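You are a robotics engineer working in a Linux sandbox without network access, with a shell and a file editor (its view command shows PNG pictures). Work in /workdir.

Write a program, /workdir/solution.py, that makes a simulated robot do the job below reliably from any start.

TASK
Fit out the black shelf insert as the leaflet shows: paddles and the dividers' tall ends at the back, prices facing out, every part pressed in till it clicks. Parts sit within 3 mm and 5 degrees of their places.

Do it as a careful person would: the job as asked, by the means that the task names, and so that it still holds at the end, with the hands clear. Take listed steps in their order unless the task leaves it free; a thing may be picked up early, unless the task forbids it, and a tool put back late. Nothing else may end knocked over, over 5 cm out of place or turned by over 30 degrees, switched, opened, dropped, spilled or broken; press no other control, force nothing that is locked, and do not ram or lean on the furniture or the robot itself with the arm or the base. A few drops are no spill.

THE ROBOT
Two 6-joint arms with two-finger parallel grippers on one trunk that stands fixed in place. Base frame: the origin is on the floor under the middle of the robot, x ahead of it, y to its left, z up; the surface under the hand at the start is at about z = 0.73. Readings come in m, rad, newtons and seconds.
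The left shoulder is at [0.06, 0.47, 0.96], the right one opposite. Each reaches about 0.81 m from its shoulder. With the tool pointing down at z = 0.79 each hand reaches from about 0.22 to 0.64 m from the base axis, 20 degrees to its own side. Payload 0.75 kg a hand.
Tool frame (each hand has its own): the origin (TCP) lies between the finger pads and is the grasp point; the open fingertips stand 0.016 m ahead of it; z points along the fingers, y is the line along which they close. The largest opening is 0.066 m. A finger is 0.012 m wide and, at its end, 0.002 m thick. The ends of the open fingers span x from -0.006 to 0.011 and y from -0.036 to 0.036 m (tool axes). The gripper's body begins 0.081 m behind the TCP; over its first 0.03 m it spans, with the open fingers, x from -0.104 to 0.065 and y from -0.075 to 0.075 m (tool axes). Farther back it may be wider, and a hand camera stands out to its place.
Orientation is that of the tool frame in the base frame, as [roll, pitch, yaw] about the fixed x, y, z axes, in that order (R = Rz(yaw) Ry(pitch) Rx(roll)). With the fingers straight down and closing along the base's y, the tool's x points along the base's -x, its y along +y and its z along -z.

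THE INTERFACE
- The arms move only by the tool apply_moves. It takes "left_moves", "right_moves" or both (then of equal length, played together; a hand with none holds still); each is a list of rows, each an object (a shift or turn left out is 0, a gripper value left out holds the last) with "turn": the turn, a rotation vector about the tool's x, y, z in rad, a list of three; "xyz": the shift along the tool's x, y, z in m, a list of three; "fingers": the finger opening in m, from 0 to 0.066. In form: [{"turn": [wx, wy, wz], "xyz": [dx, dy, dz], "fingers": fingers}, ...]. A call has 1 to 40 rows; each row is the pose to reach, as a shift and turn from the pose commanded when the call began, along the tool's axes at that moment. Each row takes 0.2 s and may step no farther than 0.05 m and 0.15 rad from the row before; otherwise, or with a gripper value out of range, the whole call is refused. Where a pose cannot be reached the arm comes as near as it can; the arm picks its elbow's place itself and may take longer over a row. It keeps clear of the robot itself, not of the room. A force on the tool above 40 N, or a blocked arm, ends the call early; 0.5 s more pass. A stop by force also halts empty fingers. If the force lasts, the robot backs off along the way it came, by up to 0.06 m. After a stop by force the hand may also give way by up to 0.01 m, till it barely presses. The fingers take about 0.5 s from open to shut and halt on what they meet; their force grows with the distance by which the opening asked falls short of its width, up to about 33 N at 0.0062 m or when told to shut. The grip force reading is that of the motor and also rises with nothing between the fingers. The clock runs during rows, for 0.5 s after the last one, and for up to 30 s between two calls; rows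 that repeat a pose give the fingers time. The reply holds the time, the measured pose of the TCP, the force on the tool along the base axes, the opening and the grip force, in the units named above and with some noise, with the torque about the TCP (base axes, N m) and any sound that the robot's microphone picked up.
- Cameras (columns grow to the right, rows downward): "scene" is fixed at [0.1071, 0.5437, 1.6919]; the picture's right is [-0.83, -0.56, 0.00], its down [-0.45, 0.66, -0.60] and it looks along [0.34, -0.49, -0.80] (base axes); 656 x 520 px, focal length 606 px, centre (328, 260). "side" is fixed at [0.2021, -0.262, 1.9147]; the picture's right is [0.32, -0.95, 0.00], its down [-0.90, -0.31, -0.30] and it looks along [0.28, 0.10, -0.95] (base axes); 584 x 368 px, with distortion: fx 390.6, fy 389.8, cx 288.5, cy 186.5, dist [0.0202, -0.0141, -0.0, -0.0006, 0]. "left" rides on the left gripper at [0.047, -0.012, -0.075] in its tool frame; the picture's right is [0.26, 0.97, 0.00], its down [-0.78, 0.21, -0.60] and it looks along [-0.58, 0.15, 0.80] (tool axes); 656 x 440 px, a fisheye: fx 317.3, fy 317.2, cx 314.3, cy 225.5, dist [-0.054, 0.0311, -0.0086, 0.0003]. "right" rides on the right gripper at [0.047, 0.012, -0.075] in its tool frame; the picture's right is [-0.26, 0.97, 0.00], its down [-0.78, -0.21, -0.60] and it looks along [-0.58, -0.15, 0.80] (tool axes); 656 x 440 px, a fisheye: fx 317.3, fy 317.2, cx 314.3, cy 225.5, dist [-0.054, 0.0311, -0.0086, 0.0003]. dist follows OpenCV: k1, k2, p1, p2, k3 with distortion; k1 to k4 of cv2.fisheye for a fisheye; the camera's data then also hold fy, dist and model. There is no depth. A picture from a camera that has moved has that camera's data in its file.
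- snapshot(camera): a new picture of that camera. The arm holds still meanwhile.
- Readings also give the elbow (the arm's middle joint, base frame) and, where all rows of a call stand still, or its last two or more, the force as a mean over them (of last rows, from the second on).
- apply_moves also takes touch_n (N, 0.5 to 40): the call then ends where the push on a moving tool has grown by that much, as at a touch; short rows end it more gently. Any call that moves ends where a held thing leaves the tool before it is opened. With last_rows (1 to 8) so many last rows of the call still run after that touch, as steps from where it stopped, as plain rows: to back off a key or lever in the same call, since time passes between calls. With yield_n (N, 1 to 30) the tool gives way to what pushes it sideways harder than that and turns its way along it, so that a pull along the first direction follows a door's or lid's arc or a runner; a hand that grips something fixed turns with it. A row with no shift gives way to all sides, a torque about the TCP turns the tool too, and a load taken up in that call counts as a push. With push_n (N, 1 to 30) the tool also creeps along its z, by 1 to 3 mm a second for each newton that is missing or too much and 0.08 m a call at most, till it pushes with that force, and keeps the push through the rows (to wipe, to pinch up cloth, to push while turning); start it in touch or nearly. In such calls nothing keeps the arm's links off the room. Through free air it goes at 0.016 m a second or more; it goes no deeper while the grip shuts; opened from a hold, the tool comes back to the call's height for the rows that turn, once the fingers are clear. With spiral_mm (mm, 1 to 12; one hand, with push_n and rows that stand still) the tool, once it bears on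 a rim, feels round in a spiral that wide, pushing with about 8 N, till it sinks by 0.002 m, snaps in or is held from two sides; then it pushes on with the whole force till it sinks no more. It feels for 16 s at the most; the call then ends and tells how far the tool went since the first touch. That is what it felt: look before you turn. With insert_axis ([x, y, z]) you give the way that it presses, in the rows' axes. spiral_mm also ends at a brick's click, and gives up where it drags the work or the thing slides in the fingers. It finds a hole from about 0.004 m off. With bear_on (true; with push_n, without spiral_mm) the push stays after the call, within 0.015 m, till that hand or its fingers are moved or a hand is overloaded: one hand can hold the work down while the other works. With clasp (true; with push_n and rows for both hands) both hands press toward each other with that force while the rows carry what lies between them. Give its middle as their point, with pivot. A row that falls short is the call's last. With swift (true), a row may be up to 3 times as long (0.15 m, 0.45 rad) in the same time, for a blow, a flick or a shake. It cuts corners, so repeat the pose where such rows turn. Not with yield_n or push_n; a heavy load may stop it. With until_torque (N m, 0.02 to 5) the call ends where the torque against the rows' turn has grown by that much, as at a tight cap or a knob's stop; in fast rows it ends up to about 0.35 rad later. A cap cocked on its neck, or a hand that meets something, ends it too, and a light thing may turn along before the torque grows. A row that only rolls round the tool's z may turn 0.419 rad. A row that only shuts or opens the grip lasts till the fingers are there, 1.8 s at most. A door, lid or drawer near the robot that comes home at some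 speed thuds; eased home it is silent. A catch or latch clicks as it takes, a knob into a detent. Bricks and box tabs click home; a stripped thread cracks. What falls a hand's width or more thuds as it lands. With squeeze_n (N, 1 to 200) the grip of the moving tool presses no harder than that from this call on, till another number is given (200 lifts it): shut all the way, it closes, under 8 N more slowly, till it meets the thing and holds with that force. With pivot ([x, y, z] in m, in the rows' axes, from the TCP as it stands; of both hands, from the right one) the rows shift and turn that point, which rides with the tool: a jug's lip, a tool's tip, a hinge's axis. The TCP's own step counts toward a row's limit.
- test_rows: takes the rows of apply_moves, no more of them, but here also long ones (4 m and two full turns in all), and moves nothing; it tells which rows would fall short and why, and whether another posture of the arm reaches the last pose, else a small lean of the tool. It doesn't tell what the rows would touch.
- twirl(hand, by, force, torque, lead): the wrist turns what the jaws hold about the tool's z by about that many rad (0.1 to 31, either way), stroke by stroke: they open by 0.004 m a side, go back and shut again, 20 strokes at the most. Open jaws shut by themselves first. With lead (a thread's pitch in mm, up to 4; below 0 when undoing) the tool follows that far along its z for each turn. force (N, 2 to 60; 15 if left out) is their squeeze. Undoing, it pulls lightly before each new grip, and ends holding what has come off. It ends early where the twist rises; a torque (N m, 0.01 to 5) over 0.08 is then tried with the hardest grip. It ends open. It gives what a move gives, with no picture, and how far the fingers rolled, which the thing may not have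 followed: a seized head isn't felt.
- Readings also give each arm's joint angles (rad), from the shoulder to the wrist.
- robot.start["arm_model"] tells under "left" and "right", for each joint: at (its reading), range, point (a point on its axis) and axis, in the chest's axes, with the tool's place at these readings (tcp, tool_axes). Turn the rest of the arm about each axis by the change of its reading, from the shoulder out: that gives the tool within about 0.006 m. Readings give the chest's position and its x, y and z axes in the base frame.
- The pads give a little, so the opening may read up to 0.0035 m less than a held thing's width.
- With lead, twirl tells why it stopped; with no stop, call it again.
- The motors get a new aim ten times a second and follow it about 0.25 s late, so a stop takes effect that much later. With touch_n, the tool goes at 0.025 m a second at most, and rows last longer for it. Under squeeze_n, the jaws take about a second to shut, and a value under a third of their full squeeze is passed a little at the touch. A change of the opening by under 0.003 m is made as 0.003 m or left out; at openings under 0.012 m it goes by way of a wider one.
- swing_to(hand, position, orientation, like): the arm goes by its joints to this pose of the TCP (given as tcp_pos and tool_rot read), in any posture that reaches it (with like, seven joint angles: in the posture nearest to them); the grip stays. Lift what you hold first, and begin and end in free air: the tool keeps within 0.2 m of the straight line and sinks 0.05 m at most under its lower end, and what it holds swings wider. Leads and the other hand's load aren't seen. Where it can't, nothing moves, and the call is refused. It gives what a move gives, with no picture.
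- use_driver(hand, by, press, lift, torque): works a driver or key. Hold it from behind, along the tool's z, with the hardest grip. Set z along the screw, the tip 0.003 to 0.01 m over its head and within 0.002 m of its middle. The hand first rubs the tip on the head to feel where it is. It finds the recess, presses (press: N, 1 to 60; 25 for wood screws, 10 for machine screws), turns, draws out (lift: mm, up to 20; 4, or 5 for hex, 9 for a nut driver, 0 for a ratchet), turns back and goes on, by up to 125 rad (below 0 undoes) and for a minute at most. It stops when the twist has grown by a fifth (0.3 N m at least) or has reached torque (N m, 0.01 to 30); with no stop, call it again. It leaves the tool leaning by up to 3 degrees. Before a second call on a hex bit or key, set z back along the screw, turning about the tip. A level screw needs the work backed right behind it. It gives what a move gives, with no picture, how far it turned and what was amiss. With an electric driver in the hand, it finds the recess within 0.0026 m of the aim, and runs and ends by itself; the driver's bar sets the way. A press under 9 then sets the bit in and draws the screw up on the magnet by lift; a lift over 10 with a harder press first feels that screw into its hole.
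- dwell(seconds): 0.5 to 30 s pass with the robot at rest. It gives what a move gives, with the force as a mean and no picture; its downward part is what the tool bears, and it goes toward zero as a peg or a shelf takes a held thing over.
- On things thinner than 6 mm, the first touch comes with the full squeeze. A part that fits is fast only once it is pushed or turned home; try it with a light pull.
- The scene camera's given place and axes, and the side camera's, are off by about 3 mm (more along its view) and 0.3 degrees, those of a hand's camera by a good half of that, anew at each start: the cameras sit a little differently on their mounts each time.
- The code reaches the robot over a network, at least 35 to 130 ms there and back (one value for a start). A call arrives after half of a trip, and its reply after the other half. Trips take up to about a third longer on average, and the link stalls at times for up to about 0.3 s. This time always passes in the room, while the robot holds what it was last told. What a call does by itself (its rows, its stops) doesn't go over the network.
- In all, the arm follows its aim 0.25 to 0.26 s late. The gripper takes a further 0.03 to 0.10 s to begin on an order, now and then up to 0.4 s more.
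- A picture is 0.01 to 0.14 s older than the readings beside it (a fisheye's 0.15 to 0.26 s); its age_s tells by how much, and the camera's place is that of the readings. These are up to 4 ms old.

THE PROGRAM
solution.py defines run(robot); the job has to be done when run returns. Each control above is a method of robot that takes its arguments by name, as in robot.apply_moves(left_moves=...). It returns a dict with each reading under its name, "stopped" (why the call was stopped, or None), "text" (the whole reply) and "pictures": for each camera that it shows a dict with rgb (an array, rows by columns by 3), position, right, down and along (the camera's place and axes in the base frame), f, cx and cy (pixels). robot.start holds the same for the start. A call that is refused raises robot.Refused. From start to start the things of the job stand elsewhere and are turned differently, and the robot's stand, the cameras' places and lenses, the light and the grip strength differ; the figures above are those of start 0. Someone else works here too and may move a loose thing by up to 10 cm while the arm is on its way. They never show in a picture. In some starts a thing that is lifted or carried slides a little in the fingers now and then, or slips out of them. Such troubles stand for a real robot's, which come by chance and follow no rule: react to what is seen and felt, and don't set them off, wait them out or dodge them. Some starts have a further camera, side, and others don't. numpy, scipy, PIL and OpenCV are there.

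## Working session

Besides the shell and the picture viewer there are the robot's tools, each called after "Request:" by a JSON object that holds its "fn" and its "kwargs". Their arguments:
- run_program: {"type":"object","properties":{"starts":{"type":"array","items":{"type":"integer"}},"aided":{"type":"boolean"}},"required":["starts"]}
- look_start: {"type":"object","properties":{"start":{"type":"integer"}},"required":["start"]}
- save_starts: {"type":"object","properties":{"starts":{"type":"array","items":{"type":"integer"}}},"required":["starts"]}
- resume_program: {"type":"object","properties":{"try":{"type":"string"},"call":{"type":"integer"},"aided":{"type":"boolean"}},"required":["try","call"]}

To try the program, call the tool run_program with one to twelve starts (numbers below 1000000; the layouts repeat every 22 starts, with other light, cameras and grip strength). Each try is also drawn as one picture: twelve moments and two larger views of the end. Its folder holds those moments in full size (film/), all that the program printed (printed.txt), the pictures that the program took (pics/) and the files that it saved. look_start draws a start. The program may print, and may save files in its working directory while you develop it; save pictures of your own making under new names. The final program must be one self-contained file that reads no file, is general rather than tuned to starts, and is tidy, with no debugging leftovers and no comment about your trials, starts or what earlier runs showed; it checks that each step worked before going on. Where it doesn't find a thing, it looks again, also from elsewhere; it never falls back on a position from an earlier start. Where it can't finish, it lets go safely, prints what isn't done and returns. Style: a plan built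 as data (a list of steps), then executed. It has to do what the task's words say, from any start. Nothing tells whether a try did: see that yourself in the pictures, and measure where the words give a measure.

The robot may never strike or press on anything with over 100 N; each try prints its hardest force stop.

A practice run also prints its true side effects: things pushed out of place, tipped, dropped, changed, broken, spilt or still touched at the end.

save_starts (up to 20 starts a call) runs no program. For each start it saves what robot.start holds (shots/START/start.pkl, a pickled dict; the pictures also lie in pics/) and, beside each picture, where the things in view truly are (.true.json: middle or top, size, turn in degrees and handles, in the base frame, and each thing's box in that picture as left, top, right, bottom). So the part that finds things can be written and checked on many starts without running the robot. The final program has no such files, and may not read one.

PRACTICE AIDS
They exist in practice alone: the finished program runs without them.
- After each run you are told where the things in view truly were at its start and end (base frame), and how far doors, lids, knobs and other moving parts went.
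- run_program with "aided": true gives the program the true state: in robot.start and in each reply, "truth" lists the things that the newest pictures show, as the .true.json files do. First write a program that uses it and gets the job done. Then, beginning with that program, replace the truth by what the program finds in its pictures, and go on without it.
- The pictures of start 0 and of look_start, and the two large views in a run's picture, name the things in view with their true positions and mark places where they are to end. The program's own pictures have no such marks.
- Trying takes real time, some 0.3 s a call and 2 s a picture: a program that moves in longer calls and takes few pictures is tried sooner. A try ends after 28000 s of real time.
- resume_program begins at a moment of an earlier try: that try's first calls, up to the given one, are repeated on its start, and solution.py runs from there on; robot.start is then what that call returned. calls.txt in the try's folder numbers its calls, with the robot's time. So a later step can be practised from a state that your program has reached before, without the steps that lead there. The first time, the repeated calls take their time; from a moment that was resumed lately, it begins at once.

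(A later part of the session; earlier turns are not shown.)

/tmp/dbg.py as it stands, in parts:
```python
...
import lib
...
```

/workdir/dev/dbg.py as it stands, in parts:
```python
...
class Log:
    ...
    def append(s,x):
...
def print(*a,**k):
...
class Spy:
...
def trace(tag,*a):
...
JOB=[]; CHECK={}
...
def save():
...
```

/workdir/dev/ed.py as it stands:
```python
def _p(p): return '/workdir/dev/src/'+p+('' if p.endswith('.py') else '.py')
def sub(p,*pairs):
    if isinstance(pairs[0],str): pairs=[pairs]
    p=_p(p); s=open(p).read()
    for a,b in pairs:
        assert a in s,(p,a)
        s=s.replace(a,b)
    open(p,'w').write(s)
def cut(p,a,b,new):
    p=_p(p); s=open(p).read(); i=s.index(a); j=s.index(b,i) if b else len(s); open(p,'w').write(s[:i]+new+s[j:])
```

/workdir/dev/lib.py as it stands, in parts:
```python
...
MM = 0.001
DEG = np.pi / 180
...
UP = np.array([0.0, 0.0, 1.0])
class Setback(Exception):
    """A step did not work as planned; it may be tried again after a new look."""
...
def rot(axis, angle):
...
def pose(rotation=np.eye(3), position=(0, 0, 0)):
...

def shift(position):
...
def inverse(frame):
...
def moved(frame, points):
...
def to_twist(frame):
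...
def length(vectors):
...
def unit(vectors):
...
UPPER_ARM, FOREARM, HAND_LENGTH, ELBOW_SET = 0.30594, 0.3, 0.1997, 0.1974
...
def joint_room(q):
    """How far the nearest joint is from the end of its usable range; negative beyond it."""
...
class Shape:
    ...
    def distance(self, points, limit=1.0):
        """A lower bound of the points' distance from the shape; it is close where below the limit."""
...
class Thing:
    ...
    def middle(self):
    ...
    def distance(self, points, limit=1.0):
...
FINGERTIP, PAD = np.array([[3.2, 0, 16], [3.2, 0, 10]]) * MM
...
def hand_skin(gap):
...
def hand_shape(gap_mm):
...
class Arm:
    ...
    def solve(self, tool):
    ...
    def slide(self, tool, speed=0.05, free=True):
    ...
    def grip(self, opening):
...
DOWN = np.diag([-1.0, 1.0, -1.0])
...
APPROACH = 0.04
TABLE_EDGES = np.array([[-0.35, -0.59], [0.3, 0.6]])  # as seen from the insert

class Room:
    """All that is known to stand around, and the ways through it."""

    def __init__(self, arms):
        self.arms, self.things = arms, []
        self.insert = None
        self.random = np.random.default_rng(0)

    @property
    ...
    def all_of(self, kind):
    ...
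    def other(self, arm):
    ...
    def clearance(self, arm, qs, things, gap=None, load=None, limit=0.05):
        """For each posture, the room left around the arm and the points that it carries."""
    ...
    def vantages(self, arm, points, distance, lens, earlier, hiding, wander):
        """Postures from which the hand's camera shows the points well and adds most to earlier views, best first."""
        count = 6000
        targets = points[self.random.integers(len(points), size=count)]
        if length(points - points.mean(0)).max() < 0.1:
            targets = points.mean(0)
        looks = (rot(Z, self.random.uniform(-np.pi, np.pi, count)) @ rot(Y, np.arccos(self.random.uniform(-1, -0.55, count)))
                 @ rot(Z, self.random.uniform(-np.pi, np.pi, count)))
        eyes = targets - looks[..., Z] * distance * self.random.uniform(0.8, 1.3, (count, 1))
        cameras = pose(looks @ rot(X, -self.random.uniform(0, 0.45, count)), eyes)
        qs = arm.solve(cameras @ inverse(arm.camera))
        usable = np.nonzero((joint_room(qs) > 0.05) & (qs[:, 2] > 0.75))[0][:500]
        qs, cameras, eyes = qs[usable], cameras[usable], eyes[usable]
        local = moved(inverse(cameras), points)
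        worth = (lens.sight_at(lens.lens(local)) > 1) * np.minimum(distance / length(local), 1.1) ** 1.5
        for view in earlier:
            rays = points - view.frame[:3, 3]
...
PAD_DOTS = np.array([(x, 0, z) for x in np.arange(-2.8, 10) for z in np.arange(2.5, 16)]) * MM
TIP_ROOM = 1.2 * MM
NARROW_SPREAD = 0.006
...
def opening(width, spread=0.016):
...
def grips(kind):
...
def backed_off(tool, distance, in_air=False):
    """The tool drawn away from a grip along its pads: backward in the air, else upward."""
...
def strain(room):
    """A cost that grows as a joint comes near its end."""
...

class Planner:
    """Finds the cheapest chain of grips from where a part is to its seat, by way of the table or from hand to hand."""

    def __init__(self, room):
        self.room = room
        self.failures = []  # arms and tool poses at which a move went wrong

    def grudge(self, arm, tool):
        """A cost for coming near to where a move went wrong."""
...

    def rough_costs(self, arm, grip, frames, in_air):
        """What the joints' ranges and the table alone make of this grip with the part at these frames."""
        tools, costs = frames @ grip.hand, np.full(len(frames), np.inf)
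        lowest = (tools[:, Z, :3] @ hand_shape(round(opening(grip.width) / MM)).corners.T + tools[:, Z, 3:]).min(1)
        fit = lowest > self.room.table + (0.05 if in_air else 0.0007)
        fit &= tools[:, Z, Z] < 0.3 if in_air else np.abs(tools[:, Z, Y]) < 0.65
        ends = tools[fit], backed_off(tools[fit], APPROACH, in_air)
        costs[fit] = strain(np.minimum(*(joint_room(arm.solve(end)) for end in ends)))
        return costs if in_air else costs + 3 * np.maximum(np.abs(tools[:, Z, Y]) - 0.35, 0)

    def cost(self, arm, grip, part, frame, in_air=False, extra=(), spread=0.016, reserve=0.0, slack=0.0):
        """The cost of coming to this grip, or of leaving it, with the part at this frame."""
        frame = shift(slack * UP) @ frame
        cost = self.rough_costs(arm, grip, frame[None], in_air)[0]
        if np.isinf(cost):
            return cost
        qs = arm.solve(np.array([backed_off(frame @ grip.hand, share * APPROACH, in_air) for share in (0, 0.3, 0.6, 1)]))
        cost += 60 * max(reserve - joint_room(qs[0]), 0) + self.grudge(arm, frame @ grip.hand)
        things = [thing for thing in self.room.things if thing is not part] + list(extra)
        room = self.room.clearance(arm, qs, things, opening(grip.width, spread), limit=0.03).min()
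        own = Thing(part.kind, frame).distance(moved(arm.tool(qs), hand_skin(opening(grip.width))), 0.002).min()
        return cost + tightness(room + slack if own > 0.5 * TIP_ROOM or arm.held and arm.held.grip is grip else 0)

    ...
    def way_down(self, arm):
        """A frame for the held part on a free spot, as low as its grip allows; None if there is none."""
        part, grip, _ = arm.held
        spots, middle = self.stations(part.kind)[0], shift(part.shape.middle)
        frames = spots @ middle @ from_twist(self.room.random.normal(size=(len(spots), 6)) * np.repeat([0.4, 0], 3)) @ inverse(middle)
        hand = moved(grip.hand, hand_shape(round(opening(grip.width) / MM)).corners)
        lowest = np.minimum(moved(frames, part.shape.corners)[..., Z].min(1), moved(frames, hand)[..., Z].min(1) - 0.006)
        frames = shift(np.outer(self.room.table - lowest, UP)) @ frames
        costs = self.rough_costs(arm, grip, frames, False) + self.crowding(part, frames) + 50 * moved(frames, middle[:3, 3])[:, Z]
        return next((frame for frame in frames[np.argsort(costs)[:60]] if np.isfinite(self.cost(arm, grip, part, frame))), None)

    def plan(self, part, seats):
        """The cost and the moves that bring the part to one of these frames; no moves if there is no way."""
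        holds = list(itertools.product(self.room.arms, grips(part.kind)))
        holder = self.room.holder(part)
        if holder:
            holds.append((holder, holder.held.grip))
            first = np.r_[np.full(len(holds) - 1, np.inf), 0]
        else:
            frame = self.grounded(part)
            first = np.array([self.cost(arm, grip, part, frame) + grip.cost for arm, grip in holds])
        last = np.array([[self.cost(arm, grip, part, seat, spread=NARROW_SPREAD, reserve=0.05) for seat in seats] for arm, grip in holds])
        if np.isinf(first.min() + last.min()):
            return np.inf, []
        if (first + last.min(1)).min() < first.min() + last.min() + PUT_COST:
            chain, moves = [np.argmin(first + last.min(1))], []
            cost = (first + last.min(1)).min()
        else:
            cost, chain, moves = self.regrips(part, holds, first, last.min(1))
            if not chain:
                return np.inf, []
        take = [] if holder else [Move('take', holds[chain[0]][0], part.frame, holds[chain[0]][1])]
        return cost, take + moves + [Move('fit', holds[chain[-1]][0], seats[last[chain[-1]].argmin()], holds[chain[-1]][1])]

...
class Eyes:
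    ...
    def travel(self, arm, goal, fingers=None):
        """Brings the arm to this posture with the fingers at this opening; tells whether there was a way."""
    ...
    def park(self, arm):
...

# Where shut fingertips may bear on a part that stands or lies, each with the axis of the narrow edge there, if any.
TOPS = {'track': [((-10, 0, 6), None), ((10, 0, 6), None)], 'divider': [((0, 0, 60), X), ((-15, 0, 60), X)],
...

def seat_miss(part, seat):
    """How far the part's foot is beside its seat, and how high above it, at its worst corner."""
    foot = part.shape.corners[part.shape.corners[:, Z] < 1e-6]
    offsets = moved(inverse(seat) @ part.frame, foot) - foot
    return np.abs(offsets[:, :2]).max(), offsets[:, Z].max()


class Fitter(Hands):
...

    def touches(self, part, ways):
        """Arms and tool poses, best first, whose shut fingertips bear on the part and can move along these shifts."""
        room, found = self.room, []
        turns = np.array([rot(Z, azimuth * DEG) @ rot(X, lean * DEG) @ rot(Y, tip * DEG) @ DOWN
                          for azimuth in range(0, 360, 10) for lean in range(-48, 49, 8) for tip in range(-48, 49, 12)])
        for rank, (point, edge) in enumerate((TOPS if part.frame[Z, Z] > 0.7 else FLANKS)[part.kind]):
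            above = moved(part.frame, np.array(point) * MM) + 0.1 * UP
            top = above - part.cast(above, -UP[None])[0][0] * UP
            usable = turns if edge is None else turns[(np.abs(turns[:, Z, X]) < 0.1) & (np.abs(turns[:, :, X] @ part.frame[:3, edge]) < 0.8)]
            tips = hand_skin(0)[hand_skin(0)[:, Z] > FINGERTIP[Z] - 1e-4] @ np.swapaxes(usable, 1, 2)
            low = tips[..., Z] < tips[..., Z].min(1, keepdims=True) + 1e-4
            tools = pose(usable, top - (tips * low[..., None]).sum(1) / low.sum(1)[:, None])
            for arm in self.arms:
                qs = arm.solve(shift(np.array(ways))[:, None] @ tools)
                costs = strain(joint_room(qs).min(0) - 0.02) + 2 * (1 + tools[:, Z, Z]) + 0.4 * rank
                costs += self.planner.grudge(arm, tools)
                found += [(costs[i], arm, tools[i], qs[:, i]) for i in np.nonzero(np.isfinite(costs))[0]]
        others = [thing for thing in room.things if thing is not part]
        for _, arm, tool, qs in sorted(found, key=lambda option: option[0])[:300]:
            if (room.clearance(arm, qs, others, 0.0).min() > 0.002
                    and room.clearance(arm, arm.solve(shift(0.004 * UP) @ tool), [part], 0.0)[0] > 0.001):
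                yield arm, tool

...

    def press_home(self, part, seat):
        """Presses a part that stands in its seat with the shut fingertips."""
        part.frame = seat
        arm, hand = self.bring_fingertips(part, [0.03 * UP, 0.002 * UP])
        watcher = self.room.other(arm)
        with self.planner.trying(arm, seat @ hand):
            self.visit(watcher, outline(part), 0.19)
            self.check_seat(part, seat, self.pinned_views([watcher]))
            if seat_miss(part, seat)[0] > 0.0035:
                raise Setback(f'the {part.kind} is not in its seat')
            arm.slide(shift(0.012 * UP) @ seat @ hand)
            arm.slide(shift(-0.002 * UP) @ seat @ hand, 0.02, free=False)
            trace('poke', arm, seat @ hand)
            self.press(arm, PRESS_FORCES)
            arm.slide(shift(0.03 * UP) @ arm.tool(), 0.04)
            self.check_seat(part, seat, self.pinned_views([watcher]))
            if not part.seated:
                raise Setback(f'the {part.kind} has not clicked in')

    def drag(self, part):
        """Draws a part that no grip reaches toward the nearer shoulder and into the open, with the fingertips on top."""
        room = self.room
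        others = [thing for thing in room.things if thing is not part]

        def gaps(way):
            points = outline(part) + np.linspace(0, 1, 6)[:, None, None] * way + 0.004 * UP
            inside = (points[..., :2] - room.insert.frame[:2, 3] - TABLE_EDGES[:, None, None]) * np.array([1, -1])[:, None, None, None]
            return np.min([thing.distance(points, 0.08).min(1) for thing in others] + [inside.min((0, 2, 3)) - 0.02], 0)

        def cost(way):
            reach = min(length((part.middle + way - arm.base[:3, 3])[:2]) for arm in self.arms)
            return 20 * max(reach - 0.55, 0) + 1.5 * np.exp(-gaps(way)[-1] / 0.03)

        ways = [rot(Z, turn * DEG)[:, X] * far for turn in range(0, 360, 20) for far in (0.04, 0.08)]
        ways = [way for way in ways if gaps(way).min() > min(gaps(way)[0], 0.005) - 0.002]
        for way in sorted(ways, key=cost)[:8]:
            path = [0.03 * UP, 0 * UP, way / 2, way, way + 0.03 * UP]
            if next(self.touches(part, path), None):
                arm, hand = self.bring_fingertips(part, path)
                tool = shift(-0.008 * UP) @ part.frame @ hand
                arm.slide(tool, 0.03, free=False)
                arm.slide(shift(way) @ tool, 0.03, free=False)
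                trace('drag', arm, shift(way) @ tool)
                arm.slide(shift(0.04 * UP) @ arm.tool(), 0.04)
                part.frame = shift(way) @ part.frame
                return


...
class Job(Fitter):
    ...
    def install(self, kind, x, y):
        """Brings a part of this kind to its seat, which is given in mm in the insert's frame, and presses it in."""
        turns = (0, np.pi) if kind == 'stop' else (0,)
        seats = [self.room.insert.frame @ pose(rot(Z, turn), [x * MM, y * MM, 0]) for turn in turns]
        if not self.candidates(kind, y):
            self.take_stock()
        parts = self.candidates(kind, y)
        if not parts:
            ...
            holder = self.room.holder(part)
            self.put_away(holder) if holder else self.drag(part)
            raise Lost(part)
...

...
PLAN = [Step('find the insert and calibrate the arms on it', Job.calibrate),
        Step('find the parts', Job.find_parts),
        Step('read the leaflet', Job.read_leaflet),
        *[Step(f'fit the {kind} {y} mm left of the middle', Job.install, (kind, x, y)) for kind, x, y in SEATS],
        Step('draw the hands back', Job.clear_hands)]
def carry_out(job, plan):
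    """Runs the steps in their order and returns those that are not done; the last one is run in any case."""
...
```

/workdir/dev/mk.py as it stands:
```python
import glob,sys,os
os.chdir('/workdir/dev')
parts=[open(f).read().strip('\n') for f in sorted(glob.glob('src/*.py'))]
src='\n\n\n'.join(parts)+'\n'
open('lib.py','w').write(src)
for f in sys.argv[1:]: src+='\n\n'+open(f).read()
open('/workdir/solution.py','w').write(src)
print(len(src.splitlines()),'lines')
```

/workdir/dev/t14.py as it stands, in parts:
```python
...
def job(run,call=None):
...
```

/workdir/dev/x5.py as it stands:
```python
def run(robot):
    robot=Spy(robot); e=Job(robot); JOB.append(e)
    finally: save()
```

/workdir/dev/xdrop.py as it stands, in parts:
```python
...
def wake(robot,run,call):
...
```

```bash
cd /workdir/dev; cat > e.tmp.py <<'EOF'
from ed import *
cut('j_fit','# Where shut fingertips','def seat_miss','''# Where shut fingertips may bear on a part, each with the axis of the narrow edge there, if any.
TOPS = {'track': [((-10, 0, 6), None), ((10, 0, 6), None)], 'divider': [((0, 0, 60), X), ((-15, 0, 60), X)],
        'stop': [((0, 0, 51.6), Y)], 'tag': [((0, 0, 38), Y)]}


''')
cut('j_fit','    def touches(','    def press_home','''    def touches(self, part):
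        """Arms and tool poses, best first, whose shut fingertips bear on top of the part."""
        room, found = self.room, []
        turns = np.array([rot(Z, azimuth * DEG) @ rot(X, lean * DEG) @ rot(Y, tip * DEG) @ DOWN
                          for azimuth in range(0, 360, 10) for lean in range(-48, 49, 8) for tip in range(-48, 49, 12)])
        for rank, (point, edge) in enumerate(TOPS[part.kind]):
            usable = turns if edge is None else turns[(np.abs(turns[:, Z, X]) < 0.1) & (np.abs(turns[:, :, X] @ part.frame[:3, edge]) < 0.8)]
            tips = hand_skin(0)[hand_skin(0)[:, Z] > FINGERTIP[Z] - 1e-4] @ np.swapaxes(usable, 1, 2)
            low = tips[..., Z] < tips[..., Z].min(1, keepdims=True) + 1e-4
            tools = pose(usable, moved(part.frame, np.array(point) * MM) - (tips * low[..., None]).sum(1) / low.sum(1)[:, None])
            for arm in self.arms:
                qs = arm.solve(shift(np.outer([0.03, 0.002], UP))[:, None] @ tools)
                costs = strain(joint_room(qs).min(0) - 0.02) + 2 * (1 + tools[:, Z, Z]) + 0.4 * rank
                costs += self.planner.grudge(arm, tools)
                found += [(costs[i], arm, tools[i], qs[:, i]) for i in np.nonzero(np.isfinite(costs))[0]]
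        others = [thing for thing in room.things if thing is not part]
        for _, arm, tool, qs in sorted(found, key=lambda option: option[0])[:300]:
            if (room.clearance(arm, qs, others, 0.0).min() > 0.002
                    and room.clearance(arm, arm.solve(shift(0.004 * UP) @ tool), [part], 0.0)[0] > 0.001):
                yield arm, tool

    def bring_fingertips(self, options):
        """Brings shut fingertips over the first of these arms' tool poses that there is a way to; returns that option."""
        for arm, tool, *rest in itertools.islice(options, 3):
            self.park(self.room.other(arm))
            if self.travel(arm, arm.solve(shift(0.03 * UP) @ tool), 0.0):
                return arm, tool, *rest
        raise Setback('no fingertip reaches the part')

''')
sub('j_fit',('arm, hand = self.bring_fingertips(part, [0.03 * UP, 0.002 * UP])','arm, tool = self.bring_fingertips(self.touches(part))'),('seat @ hand','tool'))
cut('j_fit','    def drag(',None,'''    def nudge(self, part):
        """Pushes a part that no grip reaches to a better place, and has it looked for again."""
        with contextlib.suppress(Setback):
            arm, tool, way, end = self.bring_fingertips(self.planner.pushes(part))
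            self.planner.failures.append((arm, tool))
            arm.slide(tool, 0.03, free=False)
            arm.slide(shift(way) @ tool, 0.03, free=False)
            trace('drag', arm, shift(way) @ tool)
            trace('pushed', way, part.middle, moved(end, part.shape.middle), to_twist(end @ inverse(part.frame))[2] / DEG * MM)
            part.frame = end
            arm.slide(shift(0.04 * UP) @ arm.tool(), 0.04)
''')
sub('k_job',('self.drag(part)','self.nudge(part)'))
sub('g_plan',('class Planner:','''def pushed(part, fingers, ways):
    """The part's frames, step by step, as it slides before these sets of points that move along these ways."""
    each, spread = np.arange(len(ways)), length(part.shape.high - part.shape.low) / 3.5
    frames = [np.repeat(part.frame[None], len(ways), 0)]
    for share in np.arange(1, 25) / 24:
        points = fingers + share * ways[:, None]
        gaps = part.shape.distance(moved(inverse(frames[-1]), points), 0.001)
        contacts, steps = points[each, gaps.argmin(1)], ways / 24 * (gaps.min(1) < 0)[:, None]
        levers = (contacts - moved(frames[-1], part.shape.middle)) * [1, 1, 0]
        turns = np.cross(levers, steps)[:, Z] / (spread ** 2 + length(levers) ** 2)
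        frames.append(shift(contacts + steps) @ pose(rot(Z, turns)) @ shift(-contacts) @ frames[-1])
    return np.array(frames)


class Planner:'''),
('''    def plan(self, part, seats):''','''    def strokes(self, arm, part):
        """Random tool poses with the shut fingertips beside the part, and level shifts toward it, that the arm can do."""
        random, count = self.room.random, 30000
        ways = rot(Z, random.uniform(-np.pi, np.pi, count))[..., X] * random.uniform(0.03, 0.07, (count, 1))
        tips = random.choice(moved(part.frame, part.shape.points), count) - 0.012 * UP - unit(ways) * random.uniform(0.008, 0.03, (count, 1))
        tools = pose(downward_turns(random, count), tips) @ shift(-FINGERTIP)
        lowest = (tools[:, Z, :3] @ hand_shape(0).corners.T + tools[:, Z, 3:]).min(1)
        tools[:, Z, 3] += np.maximum(self.room.table + 0.002 - lowest, 0)
        ends = [shift(way + height * UP) @ tools for way in (0 * ways, ways) for height in (0, 0.04)]
        usable = np.nonzero(np.min([joint_room(arm.solve(end)) for end in ends], 0) > 0.005)[0][:1000]
        clear = [part.distance(moved(tools[usable], SHUT_FINGERS) + height * UP, 0.005).min(1) > 0.003 for height in (0, 0.01, 0.02)]
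        usable = usable[np.all(clear, 0)][:250]
        return tools[usable], ways[usable]

    def awkwardness(self, part, frames):
        """A cost for the part at these frames, by how hard it is to take and how far from the shoulders it lies."""
        holds = itertools.product(self.room.arms, grips(part.kind))
        costs = np.min([self.rough_costs(arm, grip, frames, False) + grip.cost for arm, grip in holds], 0)
        reach = np.min([length((moved(frames, part.shape.middle) - arm.base[:3, 3])[:, :2]) for arm in self.room.arms], 0)
        return np.minimum(costs, 2.5) + 20 * np.maximum(reach - 0.55, 0)

    def pushes(self, part):
        """Strokes that should bring the part to a better place, best first: arm, tool pose, shift and the part's end."""
        room, options = self.room, []
        others = [thing for thing in room.things if thing is not part]
        for arm in room.arms:
            tools, ways = self.strokes(arm, part)
            if len(tools):
                fingers, aside = moved(tools, SHUT_FINGERS) + 0.003 * UP, np.cross(unit(ways), UP)[:, None]
                slides = np.array([pushed(part, fingers + error * aside, ways)[::6] for error in (-0.005, 0.005)])
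                points = moved(slides, part.shape.points[::len(part.shape.points) // 40]) + 0.004 * UP
                edges = room.insert.frame[:2, 3] + TABLE_EDGES
                gaps = np.min([thing.distance(points, 0.08).min(-1) for thing in others]
                              + [np.minimum(points[..., :2] - edges[0], edges[1] - points[..., :2]).min((-1, -2)) - 0.02], 0).min(0)
                costs = np.max([self.awkwardness(part, slide[-1]) for slide in slides], 0) + 1.5 * np.exp(-gaps[-1] / 0.03)
                costs += self.grudge(arm, tools) + 0.3 * strain(joint_room(arm.solve(tools)))
                free = gaps.min(0) > np.minimum(gaps[0], 0.008) - 0.002
                options += [(costs[i], arm, tools[i], ways[i], slides[0, -1, i]) for i in np.nonzero(free)[0]]
        for _, arm, tool, way, end in sorted(options, key=lambda option: option[0]):
            path = [0.03 * UP] + [share * way + 0.003 * UP for share in np.linspace(0, 1, 6)]
            if room.clearance(arm, arm.solve(shift(path) @ tool), others, 0.0).min() > 0.003:
                yield arm, tool, way, end

    def plan(self, part, seats):'''),
('TIP_ROOM = 1.2','SHUT_FINGERS = hand_skin(0)[hand_skin(0)[:, Z] > -0.03][::2]\nTIP_ROOM = 1.2'))
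sub('f_room',('''        looks = (rot(Z, self.random.uniform(-np.pi, np.pi, count)) @ rot(Y, np.arccos(self.random.uniform(-1, -0.55, count)))
                 @ rot(Z, self.random.uniform(-np.pi, np.pi, count)))
''','''        looks = downward_turns(self.random, count)
'''),('class Room:','''def downward_turns(random, count):
    """Random rotations whose z points more or less down."""
    return (rot(Z, random.uniform(-np.pi, np.pi, count)) @ rot(Y, np.arccos(random.uniform(-1, -0.55, count)))
            @ rot(Z, random.uniform(-np.pi, np.pi, count)))


class Room:'''))
EOF
python3 e.tmp.py; python3 mk.py dbg.py x5.py; cat > t26.py <<'EOF'
from t14 import *
print(len(SHUT_FINGERS))
for run,call,kind in (('025_start87',493,'divider'),('025_start87',965,'divider'),('017_start28',126,'track')):
    e=job(run,call); part=max([t for t in e.room.all_of(kind) if not t.seated],key=lambda t:t.middle[0])
    print(part.middle,part.frame[:3,:3].round(2).tolist(),e.planner.awkwardness(part,part.frame[None])); t0=time.time()
    for arm,tool,way,end in itertools.islice(e.planner.pushes(part),4):
        print(arm.name,'tip',moved(inverse(part.frame)@tool,FINGERTIP)*1e3,'z',tool[:3,2],'way',way,'end',moved(end,part.shape.middle),round(to_twist(end@inverse(part.frame))[2]/DEG),e.planner.awkwardness(part,end[None]),round(float(joint_room(arm.solve(tool))),3),'%.0fs'%(time.time()-t0))
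print(resource.getrusage(0).ru_maxrss/1e3)
EOF
OMP_NUM_THREADS=1 python3 t26.py
```

```text
2414 lines
187
[0.738 0.374 0.735] [[0.56, 0.11, -0.82], [0.83, -0.07, 0.56], [0.01, -0.99, -0.13]] [5.196]
left tip [-83.283   4.659 -20.356] z [ 0.775  0.159 -0.612] way [-0.032  0.049  0.   ] end [0.738 0.398 0.735] -17 [3.895] 0.035 1s
left tip [-44.974  -6.406  74.661] z [ 0.657  0.244 -0.713] way [0.037 0.015 0.   ] end [0.738 0.374 0.735] 0 [5.196] 0.248 2s
left tip [-15.446  -9.182  83.095] z [ 0.743  0.263 -0.615] way [ 0.032 -0.014  0.   ] end [0.738 0.374 0.735] 0 [5.196] 0.245 2s
left tip [-13.091  -7.399  87.803] z [ 0.471  0.086 -0.878] way [ 0.036 -0.015  0.   ] end [0.738 0.374 0.735] 0 [5.196] 0.244 2s
[0.773 0.367 0.734] [[0.62, 0.11, -0.78], [0.79, -0.09, 0.61], [0.0, -0.99, -0.14]] [5.909]
left tip [-30.519 -10.837  86.205] z [ 0.765  0.204 -0.611] way [ 0.028 -0.023  0.   ] end [0.773 0.367 0.734] 0 [5.909] 0.193 1s
left tip [-43.566  -8.902  80.397] z [ 0.528 -0.392 -0.753] way [0.033 0.001 0.   ] end [0.773 0.367 0.734] 0 [5.909] 0.183 1s
left tip [-26.561  -9.952  85.703] z [ 0.561 -0.337 -0.756] way [ 0.024 -0.03   0.   ] end [0.773 0.367 0.734] 0 [5.909] 0.179 2s
left tip [-45.925  -5.572  65.781] z [ 0.573 -0.056 -0.818] way [0.035 0.027 0.   ] end [0.773 0.367 0.734] 0 [5.909] 0.174 2s
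[ 0.601 -0.213  0.748] [[-0.74, 0.02, -0.67], [0.67, 0.02, -0.74], [-0.0, -1.0, -0.02]] [1.166]
right tip [ 80.142  -7.563 -16.812] z [ 0.278  0.1   -0.955] way [-0.027 -0.054  0.   ] end [ 0.603 -0.236  0.748] 28 [0.924] 0.237 1s
right tip [ 73.89   -7.398 -25.123] z [ 0.473 -0.077 -0.878] way [-0.021 -0.031  0.   ] end [ 0.601 -0.224  0.748] 11 [1.008] 0.195 1s
right tip [ 92.691  -7.662 -14.956] z [ 0.072  0.427 -0.901] way [ 0.012 -0.04   0.   ] end [ 0.616 -0.243  0.748] 4 [1.161] 0.227 2s
right tip [92.601 -8.047  1.004] z [ 0.448 -0.245 -0.86 ] way [ 0.033 -0.028  0.   ] end [ 0.616 -0.237  0.748] -7 [1.248] 0.177 2s
164.432
```

```bash
cd /workdir/dev; cat > e.tmp.py <<'EOF'
from ed import *
cut('g_plan','    def strokes(','    def awkwardness','''    def strokes(self, arm, part):
        """Random tool poses with the shut fingertips beside the part, and level shifts toward it, that the arm can do."""
        random, count = self.room.random, 30000
        x, y, _ = part.middle - arm.base[:3, 3]
        outward, least = np.arctan2(y, x), 1.4 * (np.hypot(x, y) > 0.6)
        ways = rot(Z, outward + random.uniform(least, 2 * np.pi - least, count))[..., X] * random.uniform(0.03, 0.08, (count, 1))
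        tips = random.choice(moved(part.frame, part.shape.points), count) - 0.012 * UP - unit(ways) * random.uniform(0.008, 0.03, (count, 1))
        turns = (rot(Z, random.normal(outward, 0.5, count)) @ rot(Y, -random.uniform(0, 1.1, count)) @ DOWN
                 @ rot(Z, random.uniform(-np.pi, np.pi, count)))
        tools = pose(turns, tips) @ shift(-FINGERTIP)
        lowest = (tools[:, Z, :3] @ hand_shape(0).corners.T + tools[:, Z, 3:]).min(1)
        tools[:, Z, 3] += np.maximum(self.room.table + 0.002 - lowest, 0)
        ends = [shift(way + height * UP) @ tools for way in (0 * ways, ways) for height in (0, 0.04)]
        usable = np.nonzero(np.min([joint_room(arm.solve(end)) for end in ends], 0) > 0.005)[0][:2000]
        clear = [part.distance(moved(tools[usable], SHUT_FINGERS) + height * UP, 0.005).min(1) > 0.003 for height in (0, 0.01, 0.02)]
        usable = usable[np.all(clear, 0)][:500]
        return tools[usable], ways[usable]

''')
sub('f_room',('''        looks = downward_turns(self.random, count)
''','''        looks = (rot(Z, self.random.uniform(-np.pi, np.pi, count)) @ rot(Y, np.arccos(self.random.uniform(-1, -0.55, count)))
                 @ rot(Z, self.random.uniform(-np.pi, np.pi, count)))
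'''))
cut('f_room','def downward_turns','class Room','')
EOF
python3 e.tmp.py; python3 mk.py dbg.py x5.py; OMP_NUM_THREADS=1 python3 t26.py
```

```text
2413 lines
187
[0.738 0.374 0.735] [[0.56, 0.11, -0.82], [0.83, -0.07, 0.56], [0.01, -0.99, -0.13]] [5.196]
left tip [-84.864   6.145 -24.698] z [ 0.577 -0.226 -0.785] way [-0.039  0.052  0.   ] end [0.737 0.397 0.735] -19 [3.707] 0.035 1s
left tip [-82.116   3.38   -6.925] z [ 0.761  0.092 -0.643] way [-0.023  0.057  0.   ] end [0.743 0.402 0.735] -21 [3.808] 0.099 2s
left tip [-84.161   3.891   4.489] z [ 0.583  0.112 -0.804] way [-0.015  0.061  0.   ] end [0.747 0.404 0.735] -22 [3.838] 0.071 2s
left tip [ 8.982 -3.831 65.883] z [ 0.529 -0.124 -0.84 ] way [-0.005 -0.077  0.   ] end [0.73  0.345 0.735] 13 [5.125] 0.191 2s
[0.773 0.367 0.734] [[0.62, 0.11, -0.78], [0.79, -0.09, 0.61], [0.0, -0.99, -0.14]] [5.909]
left tip [ 8.588 -5.193 66.312] z [ 0.528 -0.127 -0.84 ] way [-0.006 -0.077  0.   ] end [0.766 0.342 0.734] 10 [5.843] 0.039 2s
left tip [-63.394  -1.306  42.946] z [ 0.57  -0.183 -0.801] way [0.014 0.059 0.   ] end [0.773 0.367 0.734] 0 [5.909] 0.131 2s
left tip [-0.762 -7.073 66.049] z [ 0.634 -0.149 -0.759] way [-0.015 -0.05   0.   ] end [0.773 0.367 0.734] 0 [5.909] 0.127 2s
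left tip [-16.978  -5.35   63.19 ] z [ 0.592 -0.133 -0.795] way [-0.023 -0.062  0.   ] end [0.773 0.367 0.734] 0 [5.909] 0.121 2s
[ 0.601 -0.213  0.748] [[-0.74, 0.02, -0.67], [0.67, 0.02, -0.74], [-0.0, -1.0, -0.02]] [1.166]
right tip [ 43.499  -7.458 -21.796] z [ 0.28   0.121 -0.952] way [-0.067 -0.01   0.   ] end [ 0.567 -0.208  0.748] 33 [0.5] 0.179 2s
right tip [ 23.831  -7.464 -21.45 ] z [ 0.365  0.109 -0.925] way [-0.056 -0.006  0.   ] end [ 0.57  -0.214  0.748] 29 [0.494] 0.206 2s
right tip [ 41.586  -7.411 -24.241] z [ 0.309  0.027 -0.951] way [-0.03  -0.022  0.   ] end [ 0.592 -0.225  0.748] 15 [0.836] 0.121 2s
right tip [ 27.086  -7.336 -27.403] z [ 0.43  -0.085 -0.899] way [-0.039 -0.032  0.   ] end [ 0.587 -0.232  0.748] 21 [0.654] 0.116 2s
195.948
```

```bash
cd /workdir/dev; cat > e.tmp.py <<'EOF'
from ed import *
sub('g_plan',('self.room.table + 0.002 - lowest','self.room.table - lowest'),('moved(tools, SHUT_FINGERS) + 0.003 * UP','moved(tools, SHUT_FINGERS) + 0.002 * UP'),
('share * way + 0.003 * UP for','share * way + 0.004 * UP for'),
('SHUT_FINGERS = hand_skin(0)[hand_skin(0)[:, Z] > -0.03][::2]','SHUT_FINGERS = np.vstack([hand_skin(0)[hand_skin(0)[:, Z] > z][::step] for z, step in ((0.008, 1), (-0.03, 3))])'))
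EOF
python3 e.tmp.py; python3 mk.py dbg.py x5.py; OMP_NUM_THREADS=1 python3 t26.py
```

```text
2413 lines
183
[0.738 0.374 0.735] [[0.56, 0.11, -0.82], [0.83, -0.07, 0.56], [0.01, -0.99, -0.13]] [5.196]
left tip [-84.875   8.127 -24.431] z [ 0.577 -0.226 -0.785] way [-0.039  0.052  0.   ] end [0.737 0.399 0.735] -20 [3.596] 0.03 2s
left tip [-82.117   3.528  -6.905] z [ 0.761  0.092 -0.643] way [-0.023  0.057  0.   ] end [0.743 0.403 0.735] -20 [3.827] 0.099 2s
left tip [-84.172   5.873   4.756] z [ 0.583  0.112 -0.804] way [-0.015  0.061  0.   ] end [0.748 0.403 0.735] -23 [3.841] 0.066 2s
left tip [-88.453   5.288  10.419] z [ 0.53  -0.137 -0.837] way [-0.011  0.06   0.   ] end [0.749 0.405 0.735] -20 [4.117] 0.14 2s
[0.773 0.367 0.734] [[0.62, 0.11, -0.78], [0.79, -0.09, 0.61], [0.0, -0.99, -0.14]] [5.909]
left tip [13.442 -3.843 65.289] z [ 0.627 -0.328 -0.706] way [-0.018 -0.076  0.   ] end [0.763 0.325 0.734] 25 [5.855] 0.051 2s
left tip [-3.08  -5.444 72.229] z [ 0.591  0.078 -0.803] way [ 0.001 -0.065  0.   ] end [0.77  0.334 0.734] 28 [5.959] 0.105 2s
left tip [ 8.299 -5.961 73.479] z [ 0.631  0.073 -0.773] way [-0.    -0.064  0.   ] end [0.774 0.335 0.734] 25 [6.037] 0.11 2s
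left tip [ 8.392 -2.849 68.488] z [ 0.606 -0.066 -0.793] way [-0.004 -0.052  0.   ] end [0.771 0.337 0.734] 18 [5.961] 0.084 2s
[ 0.601 -0.213  0.748] [[-0.74, 0.02, -0.67], [0.67, 0.02, -0.74], [-0.0, -1.0, -0.02]] [1.166]
right tip [ 43.41   -7.347 -27.105] z [ 0.399  0.129 -0.908] way [-0.028 -0.03   0.   ] end [ 0.593 -0.231  0.748] 18 [0.786] 0.241 2s
right tip [ 43.499  -7.458 -21.796] z [ 0.28   0.121 -0.952] way [-0.067 -0.01   0.   ] end [ 0.567 -0.208  0.748] 33 [0.503] 0.179 2s
right tip [ 23.831  -7.464 -21.45 ] z [ 0.365  0.109 -0.925] way [-0.056 -0.006  0.   ] end [ 0.57  -0.213  0.748] 29 [0.511] 0.206 2s
right tip [ 41.586  -7.411 -24.241] z [ 0.309  0.027 -0.951] way [-0.03  -0.022  0.   ] end [ 0.592 -0.224  0.748] 15 [0.842] 0.121 2s
194.904
```

```bash
cd /workdir/dev; cat > e.tmp.py <<'EOF'
from ed import *
cut('g_plan','    def rough_costs(','    def cost(','''    def sensible(self, grip, tools, in_air=False):
        """Whether the open hand clears the table in these poses, and stands so that it can be drawn back."""
        lowest = (tools[:, Z, :3] @ hand_shape(round(opening(grip.width) / MM)).corners.T + tools[:, Z, 3:]).min(1) - self.room.table
        return (lowest > 0.05) & (tools[:, Z, Z] < 0.3) if in_air else (lowest > 0.0007) & (np.abs(tools[:, Z, Y]) < 0.65)

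    def rough_costs(self, arm, grip, frames, in_air):
        """What the joints' ranges and the table alone make of this grip with the part at these frames."""
        tools, costs = frames @ grip.hand, np.full(len(frames), np.inf)
        fit = self.sensible(grip, tools, in_air)
        ends = tools[fit], backed_off(tools[fit], APPROACH, in_air)
        costs[fit] = strain(np.minimum(*(joint_room(arm.solve(end)) for end in ends)))
        return costs if in_air else costs + 3 * np.maximum(np.abs(tools[:, Z, Y]) - 0.35, 0)

''')
cut('g_plan','    def awkwardness(','    def pushes','''    def awkwardness(self, part, frames):
        """A cost for the part at these frames, by how hard it is to take and how far the wrist has to reach for it."""
        cost, reach = 2.5, 1.0
        for arm, grip in itertools.product(self.room.arms, grips(part.kind)):
            tools = frames @ grip.hand
            wrists = moved(tools, -HAND_LENGTH * UP) - arm.base[:3, 3]
            cost = np.minimum(cost, self.rough_costs(arm, grip, frames, False) + grip.cost)
            reach = np.minimum(reach, np.where(self.sensible(grip, tools), length(wrists), 1.0))
        return cost + 30 * np.maximum(reach - 0.5, 0)

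''')
EOF
python3 e.tmp.py; python3 mk.py dbg.py x5.py; OMP_NUM_THREADS=1 python3 t26.py
```

```text
2419 lines
183
[0.738 0.374 0.735] [[0.56, 0.11, -0.82], [0.83, -0.07, 0.56], [0.01, -0.99, -0.13]] [6.464]
left tip [-84.875   8.127 -24.431] z [ 0.577 -0.226 -0.785] way [-0.039  0.052  0.   ] end [0.737 0.399 0.735] -20 [2.518] 0.03 2s
left tip [-84.172   5.873   4.756] z [ 0.583  0.112 -0.804] way [-0.015  0.061  0.   ] end [0.748 0.403 0.735] -23 [2.536] 0.066 2s
left tip [-82.117   3.528  -6.905] z [ 0.761  0.092 -0.643] way [-0.023  0.057  0.   ] end [0.743 0.403 0.735] -20 [2.738] 0.099 2s
left tip [-88.453   5.288  10.419] z [ 0.53  -0.137 -0.837] way [-0.011  0.06   0.   ] end [0.749 0.405 0.735] -20 [3.071] 0.14 3s
[0.773 0.367 0.734] [[0.62, 0.11, -0.78], [0.79, -0.09, 0.61], [0.0, -0.99, -0.14]] [7.092]
left tip [-84.139   5.199  -9.767] z [ 0.794  0.03  -0.607] way [-0.005  0.036  0.   ] end [0.778 0.388 0.734] -7 [6.265] 0.007 2s
left tip [-92.497   5.648 -10.395] z [ 0.669 -0.231 -0.707] way [0.002 0.046 0.   ] end [0.78  0.393 0.734] -5 [6.47] 0.025 2s
left tip [-3.394 -4.608 63.924] z [ 0.604 -0.215 -0.768] way [-0.023 -0.045  0.   ] end [0.773 0.367 0.734] 0 [7.092] 0.097 3s
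left tip [-90.917   4.961   3.939] z [ 0.586 -0.341 -0.735] way [0.006 0.031 0.   ] end [0.781 0.384 0.734] -4 [6.717] 0.042 3s
[ 0.601 -0.213  0.748] [[-0.74, 0.02, -0.67], [0.67, 0.02, -0.74], [-0.0, -1.0, -0.02]] [0.177]
right tip [84.904 -7.856 -6.338] z [ 0.265 -0.035 -0.964] way [ 0.012 -0.036  0.   ] end [ 0.614 -0.238  0.748] 3 [0.146] 0.186 2s
right tip [84.383 -7.796 -8.81 ] z [ 0.202  0.132 -0.97 ] way [ 0.007 -0.053  0.   ] end [ 0.619 -0.252  0.748] 10 [0.126] 0.21 2s
right tip [82.437  3.958 22.654] z [ 0.147  0.104 -0.984] way [ 0.044 -0.034  0.   ] end [ 0.64  -0.249  0.748] -5 [0.179] 0.268 2s
right tip [ 43.41   -7.347 -27.105] z [ 0.399  0.129 -0.908] way [-0.028 -0.03   0.   ] end [ 0.593 -0.231  0.748] 18 [0.106] 0.241 3s
194.18
```

```bash
cd /workdir/dev; cat > x10.py <<'EOF'
def run(robot):
    robot=Spy(robot); e=wake(robot,'025_start87',493); JOB.append(e)
    try: print('LEFT',[s.name for s in carry_out(e,PLAN[9:10]+PLAN[-1:])][:1],robot.clock,'calls',robot.n)
    finally: save()
EOF
python3 mk.py dbg.py xdrop.py x10.py; sed -n 490,496p ../runs/025_start87/calls.txt | cut -c1-150
```

```text
2448 lines
490 1339.6 s apply_moves
491 1342.8 s apply_moves
492 1342.9 s snapshot
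493 1343.0 s snapshot
494 1350.2 s apply_moves
495 1352.5 s apply_moves
496 1353.9 s apply_moves
```

Request:
{"fn": "resume_program", "kwargs": {"try": "025_start87", "call": 493}}

```text
start 87: the program ran to its end; ended at 1561 s after 76 calls; force stops 0; side effects: none; picture: runs/026_start87/film.png
truly, at the start (base frame, m): pusher track middle [0.588, -0.244, 0.759], turned -85.0 degrees; pusher track middle [0.519, -0.464, 0.75], turned 124.0 degrees; pusher track middle [0.691, -0.477, 0.75], turned -114.0 degrees; shelf divider middle [0.604, 0.177, 0.736], turned 127.0 degrees; shelf divider middle [0.593, 0.265, 0.76], turned -89.0 degrees; shelf divider middle [0.736, 0.373, 0.736], turned 146.0 degrees; shelf divider middle [0.573, 0.436, 0.736], turned -4.0 degrees; front stop middle [0.324, -0.461, 0.736], turned 54.0 degrees; front stop middle [0.559, -0.345, 0.736], turned -116.0 degrees; front stop middle [0.452, -0.176, 0.736], turned -64.0 degrees; red lane tag middle [0.434, 0.227, 0.757], turned -94.0 degrees; yellow lane tag middle [0.446, 0.402, 0.757], turned -94.0 degrees; green lane tag middle [0.44, 0.314, 0.757], turned -94.0 degrees; tag rack middle [0.44, 0.314, 0.739], turned -94.0 degrees
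truly, at the end (base frame, m): pusher track middle [0.59, -0.02, 0.781], turned -90.0 degrees; pusher track middle [0.59, -0.09, 0.781], turned -90.0 degrees; pusher track middle [0.59, 0.05, 0.781], turned -90.0 degrees; shelf divider middle [0.59, -0.055, 0.782], turned -90.0 degrees; shelf divider middle [0.59, 0.015, 0.782], turned -90.0 degrees; shelf divider middle [0.59, -0.125, 0.782], turned -90.0 degrees; shelf divider middle [0.59, 0.085, 0.782], turned -90.0 degrees; front stop middle [0.324, -0.461, 0.736], turned 54.0 degrees; front stop middle [0.559, -0.345, 0.736], turned -116.0 degrees; front stop middle [0.452, -0.176, 0.736], turned -64.0 degrees; red lane tag middle [0.434, 0.227, 0.757], turned -94.0 degrees; yellow lane tag middle [0.446, 0.402, 0.757], turned -94.0 degrees; green lane tag middle [0.44, 0.314, 0.757], turned -94.0 degrees; tag rack middle [0.44, 0.314, 0.739], turned -94.0 degrees; gold-capped tea bottle middle [0.485, 0.77, 0.803], turned -102.0 degrees
LEFT [] 1561.2 calls 76
```

```bash
cd /workdir; grep -v -E "hover|lowered|confirm" runs/026_start87/trace.txt | sed -E 's/lea\(.*(div\([^)]*\)).*/\1/' | cut -c1-170; for s in 85 68 66 69 78; do echo "--- $s"; grep -B4 -A1 Setback runs/025_start$s/trace.txt | grep -v -E "confirm|stock" | cut -c1-130; done
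```

```text
== divider -105 inf DRAG call 0 t 0 cpu 2
 drag l gap 0.0 F [-6.3 -0.5  0. ] err [ 1.5 -0.4  3.3] [ 4.4 -7.   1.5]
  pushed [-38.6  52.3   0. ] [738.  374.5 734.8] [736.9 398.8 734.8] -20.1
Setback: the divider is not where it was
  #0 stock div(0.732,0.406,0.735 t97)
== divider -105 4.2 L4^R4. call 24 t 1419.8 cpu 22
- take call 24 t 1419.8 cpu 22
  #1 refit divider [ 1.6 -0.2 -0.7  0.   1.  -0.6] [0.91]
  #2 refit divider [-4.7 -5.3 -3.5 -0.1  1.  -0.8] [0.91 0.93]
 close l gap 19.8 F [-0.1  1.  -2.5] err [ 1.  -1.5  1. ] [-0.3  0.3 -1.1]
 shut l gap 2.9 F [20.6 -7.3 -0.1] err [ 0.8 -1.2  0.7] [-2.7  4.6 -2.6]
  #3 held divider [-2.9 -1.2  2.8  0.3 -0.2 -0.9] [0.83]
- hold_out call 34 t 1454.0 cpu 23
- take_over call 36 t 1469.5 cpu 29
  #4 held divider [ 5.1  0.8  3.9  0.1 -1.1 -0.4] [0.53 0.89]
  #5 held divider [ 1.6  2.7  0.9 -0.2  0.2 -0.4] [0.5  0.9  0.85]
 close r gap 19.8 F [ 0.9 -0.6 -0.3] err [0.4 0.3 1.3] [ 1.4 -2.7 -1.3]
 shut r gap 2.9 F [-0.3 -1.6 -0.1] err [0.3 0.6 1.5] [ 0.  -2.1 -4.5]
  #6 held divider [ 0.8  1.1  1.7 -1.   0.2  2.2] [0.77 0.81]
- fit call 53 t 1509.7 cpu 35
  #7 held divider [-10.6 -10.7   2.   -0.4  -0.1  -0.5] [0.69 0.7 ]
  #8 held divider [ 0.7 -1.5 -0.8  0.  -0.   0.1] [0.63 0.78]
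 press 14 r gap 2.9 F [ 1.3  2.6 18.1] ('pos', array([ 582.5, -124.4,  804. ]))
 press 22 r gap 2.9 F [ 0.8  0.7 24.7] ('pos', array([ 582.3, -124.7,  803.1]))
  #9 seat divider [ 2.4 -2.2 -5.4 -0.2  0.7  0.4] [0.81 0.76]
LEFT [] 1561.2 calls 76
--- 85
 shut r gap 3.0 F [-0.6 -0.3  0.9] err [-0.  -0.4  1. ] [-4.4 -2.   1.1]
  #71 held divider [-0.8 10.5 -3.5 -2.6  0.2  2.7] [0.83 0.69]
- fit call 483 t 1322.8 cpu 276
  #72 held divider [ 0.9 -7.   4.2 -1.9 -0.4  2.6] [0.72 0.78]
Setback: the divider sits otherwise in the fingers than planned
== divider -105 0.7 . call 492 t 1349.4 cpu 284
--
== stop 0 2.5 R58. call 557 t 1513.6 cpu 321
- take call 557 t 1513.6 cpu 321
  #86 refit stop [-9.  11.9 -6.8  0.1 -1.4 -0.6] [0.68]
  #87 refit stop [-7.1  5.7 -4.   0.3 -0.8 -0.8] [0.69 0.65]
Setback: the stop lies otherwise than planned
== stop 0 3.5 R58. call 566 t 1548.0 cpu 330
--
  #98 refit stop [-4.3  2.1 -7.2  0.3 -0.8  0.4] [0.61 0.53]
 close r gap 66.0 F [-6.1 -0.6  1.9] err [-0.4 -0.9  1.2] [ 0.8 -0.4 -1.9]
 shut r gap 56.8 F [-7.9 -1.8  0.9] err [-0.  -0.8  1.8] [ 1.1 -0.7 -3.3]
  #99 held stop [ 1.6 19.9  7.9  0.4  0.5  3.8] [0.78]
Setback: the stop sits otherwise in the fingers than planned
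== stop -70 3.5 _R58. call 618 t 1689.5 cpu 360
--- 68
== divider -105 3.7 L4^R4. call 483 t 1319.5 cpu 272
- take call 483 t 1319.5 cpu 272
  #75 refit divider [ 2.4  9.5 -7.7  0.7  2.   0.3] [0.84]
  #76 refit divider [-6.4  1.3 -5.1  1.9  1.1 -1.1] [0.84 0.83]
Setback: the divider lies otherwise than planned
== divider -105 3.7 L4^R4. call 492 t 1348.7 cpu 275
--
 shut r gap 56.8 F [-1.9  0.4  0.5] err [-0.  -0.1  0.2] [-3.6  2.4  0.2]
  #112 held stop [  4.8 -20.2 -11.7   1.4   0.5   0.8] [0.8]
- put call 666 t 1791.7 cpu 360
  #113 held stop [ -0.3 -97.4   1.9  -0.3  -0.    1. ] [0.84]
Setback: the stop sits otherwise in the fingers than planned
== stop -70 3.7 _R58. call 670 t 1817.0 cpu 375
--- 66
  #31 held track [-6.9 -0.2 -5.2  1.3 -0.7  1.7] [0.46 0.8  0.83]
 close l gap 55.9 F [ 0.8  0.5 -2.6] err [ 0.7 -0.1  0.2] [-3.1 -5.  -2.2]
 shut l gap 38.9 F [0.6 0.9 0. ] err [ 0.7 -0.2  0.2] [-3.1 -5.  -2.2]
  #32 held track [ 0.9  1.7 -6.6 -4.4  0.2 -0.5] [0.8  0.57]
Setback: the track sits otherwise in the fingers than planned
== track 70 1.0 . call 274 t 793.3 cpu 197
--- 69
  #30 held track [-25.3 -10.2  -1.9   0.3   0.8  -0.5] [0.85]
 put r gap 5.0 F [-0.5  1.8 -3. ] err [-0.2  1.4  0.4] [-4.7 -3.7 -1. ]
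- take call 268 t 806.2 cpu 187
  #31 refit track [ 0.2 -2.2 20.4  0.   2.6  0.4] [0.02]
Setback: the track is not where it was
--
  #72 refit divider [ 0.3 -0.5  4.3 -0.7  1.  -0.1] [0.86 0.86]
 close l gap 20.0 F [13.5  2.6 -1.2] err [1.3 0.8 0.1] [ 4.9 -1.8  2.3]
 shut l gap 3.0 F [11.8  1.7  0.3] err [1.2 0.7 0. ] [ 5.2 -1.5  0.4]
   > 489 apply_moves ['stopped in row 8 (left hand): the held thing left the tool; the commanded pose is now the measured one'] []
Setback: the left arm was stopped: stopped in row 8 (left hand): the held thing left the tool; the commanded pose is now the measu
--
- take_over call 523 t 1442.9 cpu 284
  #77 held divider [-3.4 -3.5 -1.7  0.2 -1.5 -0.9] [0.78 0.84]
  #78 held divider [ 1.1 -0.5 -1.8 -0.7  0.1  0.1] [0.78 0.84 0.92]
 close r gap 20.0 F [-3.2 -2.2 -1.7] err [-1.8 -1.4 -5.2] [ 1.  -5.9 13.9]
Setback: the divider is not where it was
== divider -105 3.2 ^R4. call 535 t 1467.7 cpu 288
--- 78
 shut l gap 2.9 F [ 1.3 -0.5 -0.4] err [ 0.2  1.6 -0.7] [-1.4  0.2  0.4]
  #49 held divider [ 2.5  7.8 -2.5  0.5  0.3  0.2] [0.59]
- fit call 371 t 1044.7 cpu 223
  #50 held divider [ 1.2 52.8 -0.6 -0.5 -0.7 -4.7] [0.81 0.83]
Setback: the divider sits otherwise in the fingers than planned
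== divider 105 0.7 . call 380 t 1078.1 cpu 235
--
 press 14 r gap 0.0 F [ 8.9 10.3 18.8] ('pos', array([490.2, -20.5, 819.6]))
  #96 seat stop [ 0.2  0.5 -3.2 -0.1  0.2  0.5] [0.78]
== stop -70 inf DRAG call 620 t 1677.2 cpu 344
 drag r gap 0.0 F [1.  0.3 2.6] err [ 3.8 -1.7  9.7] [ -0.9 -22.4   0.6]
Setback: the stop is not where it was
```

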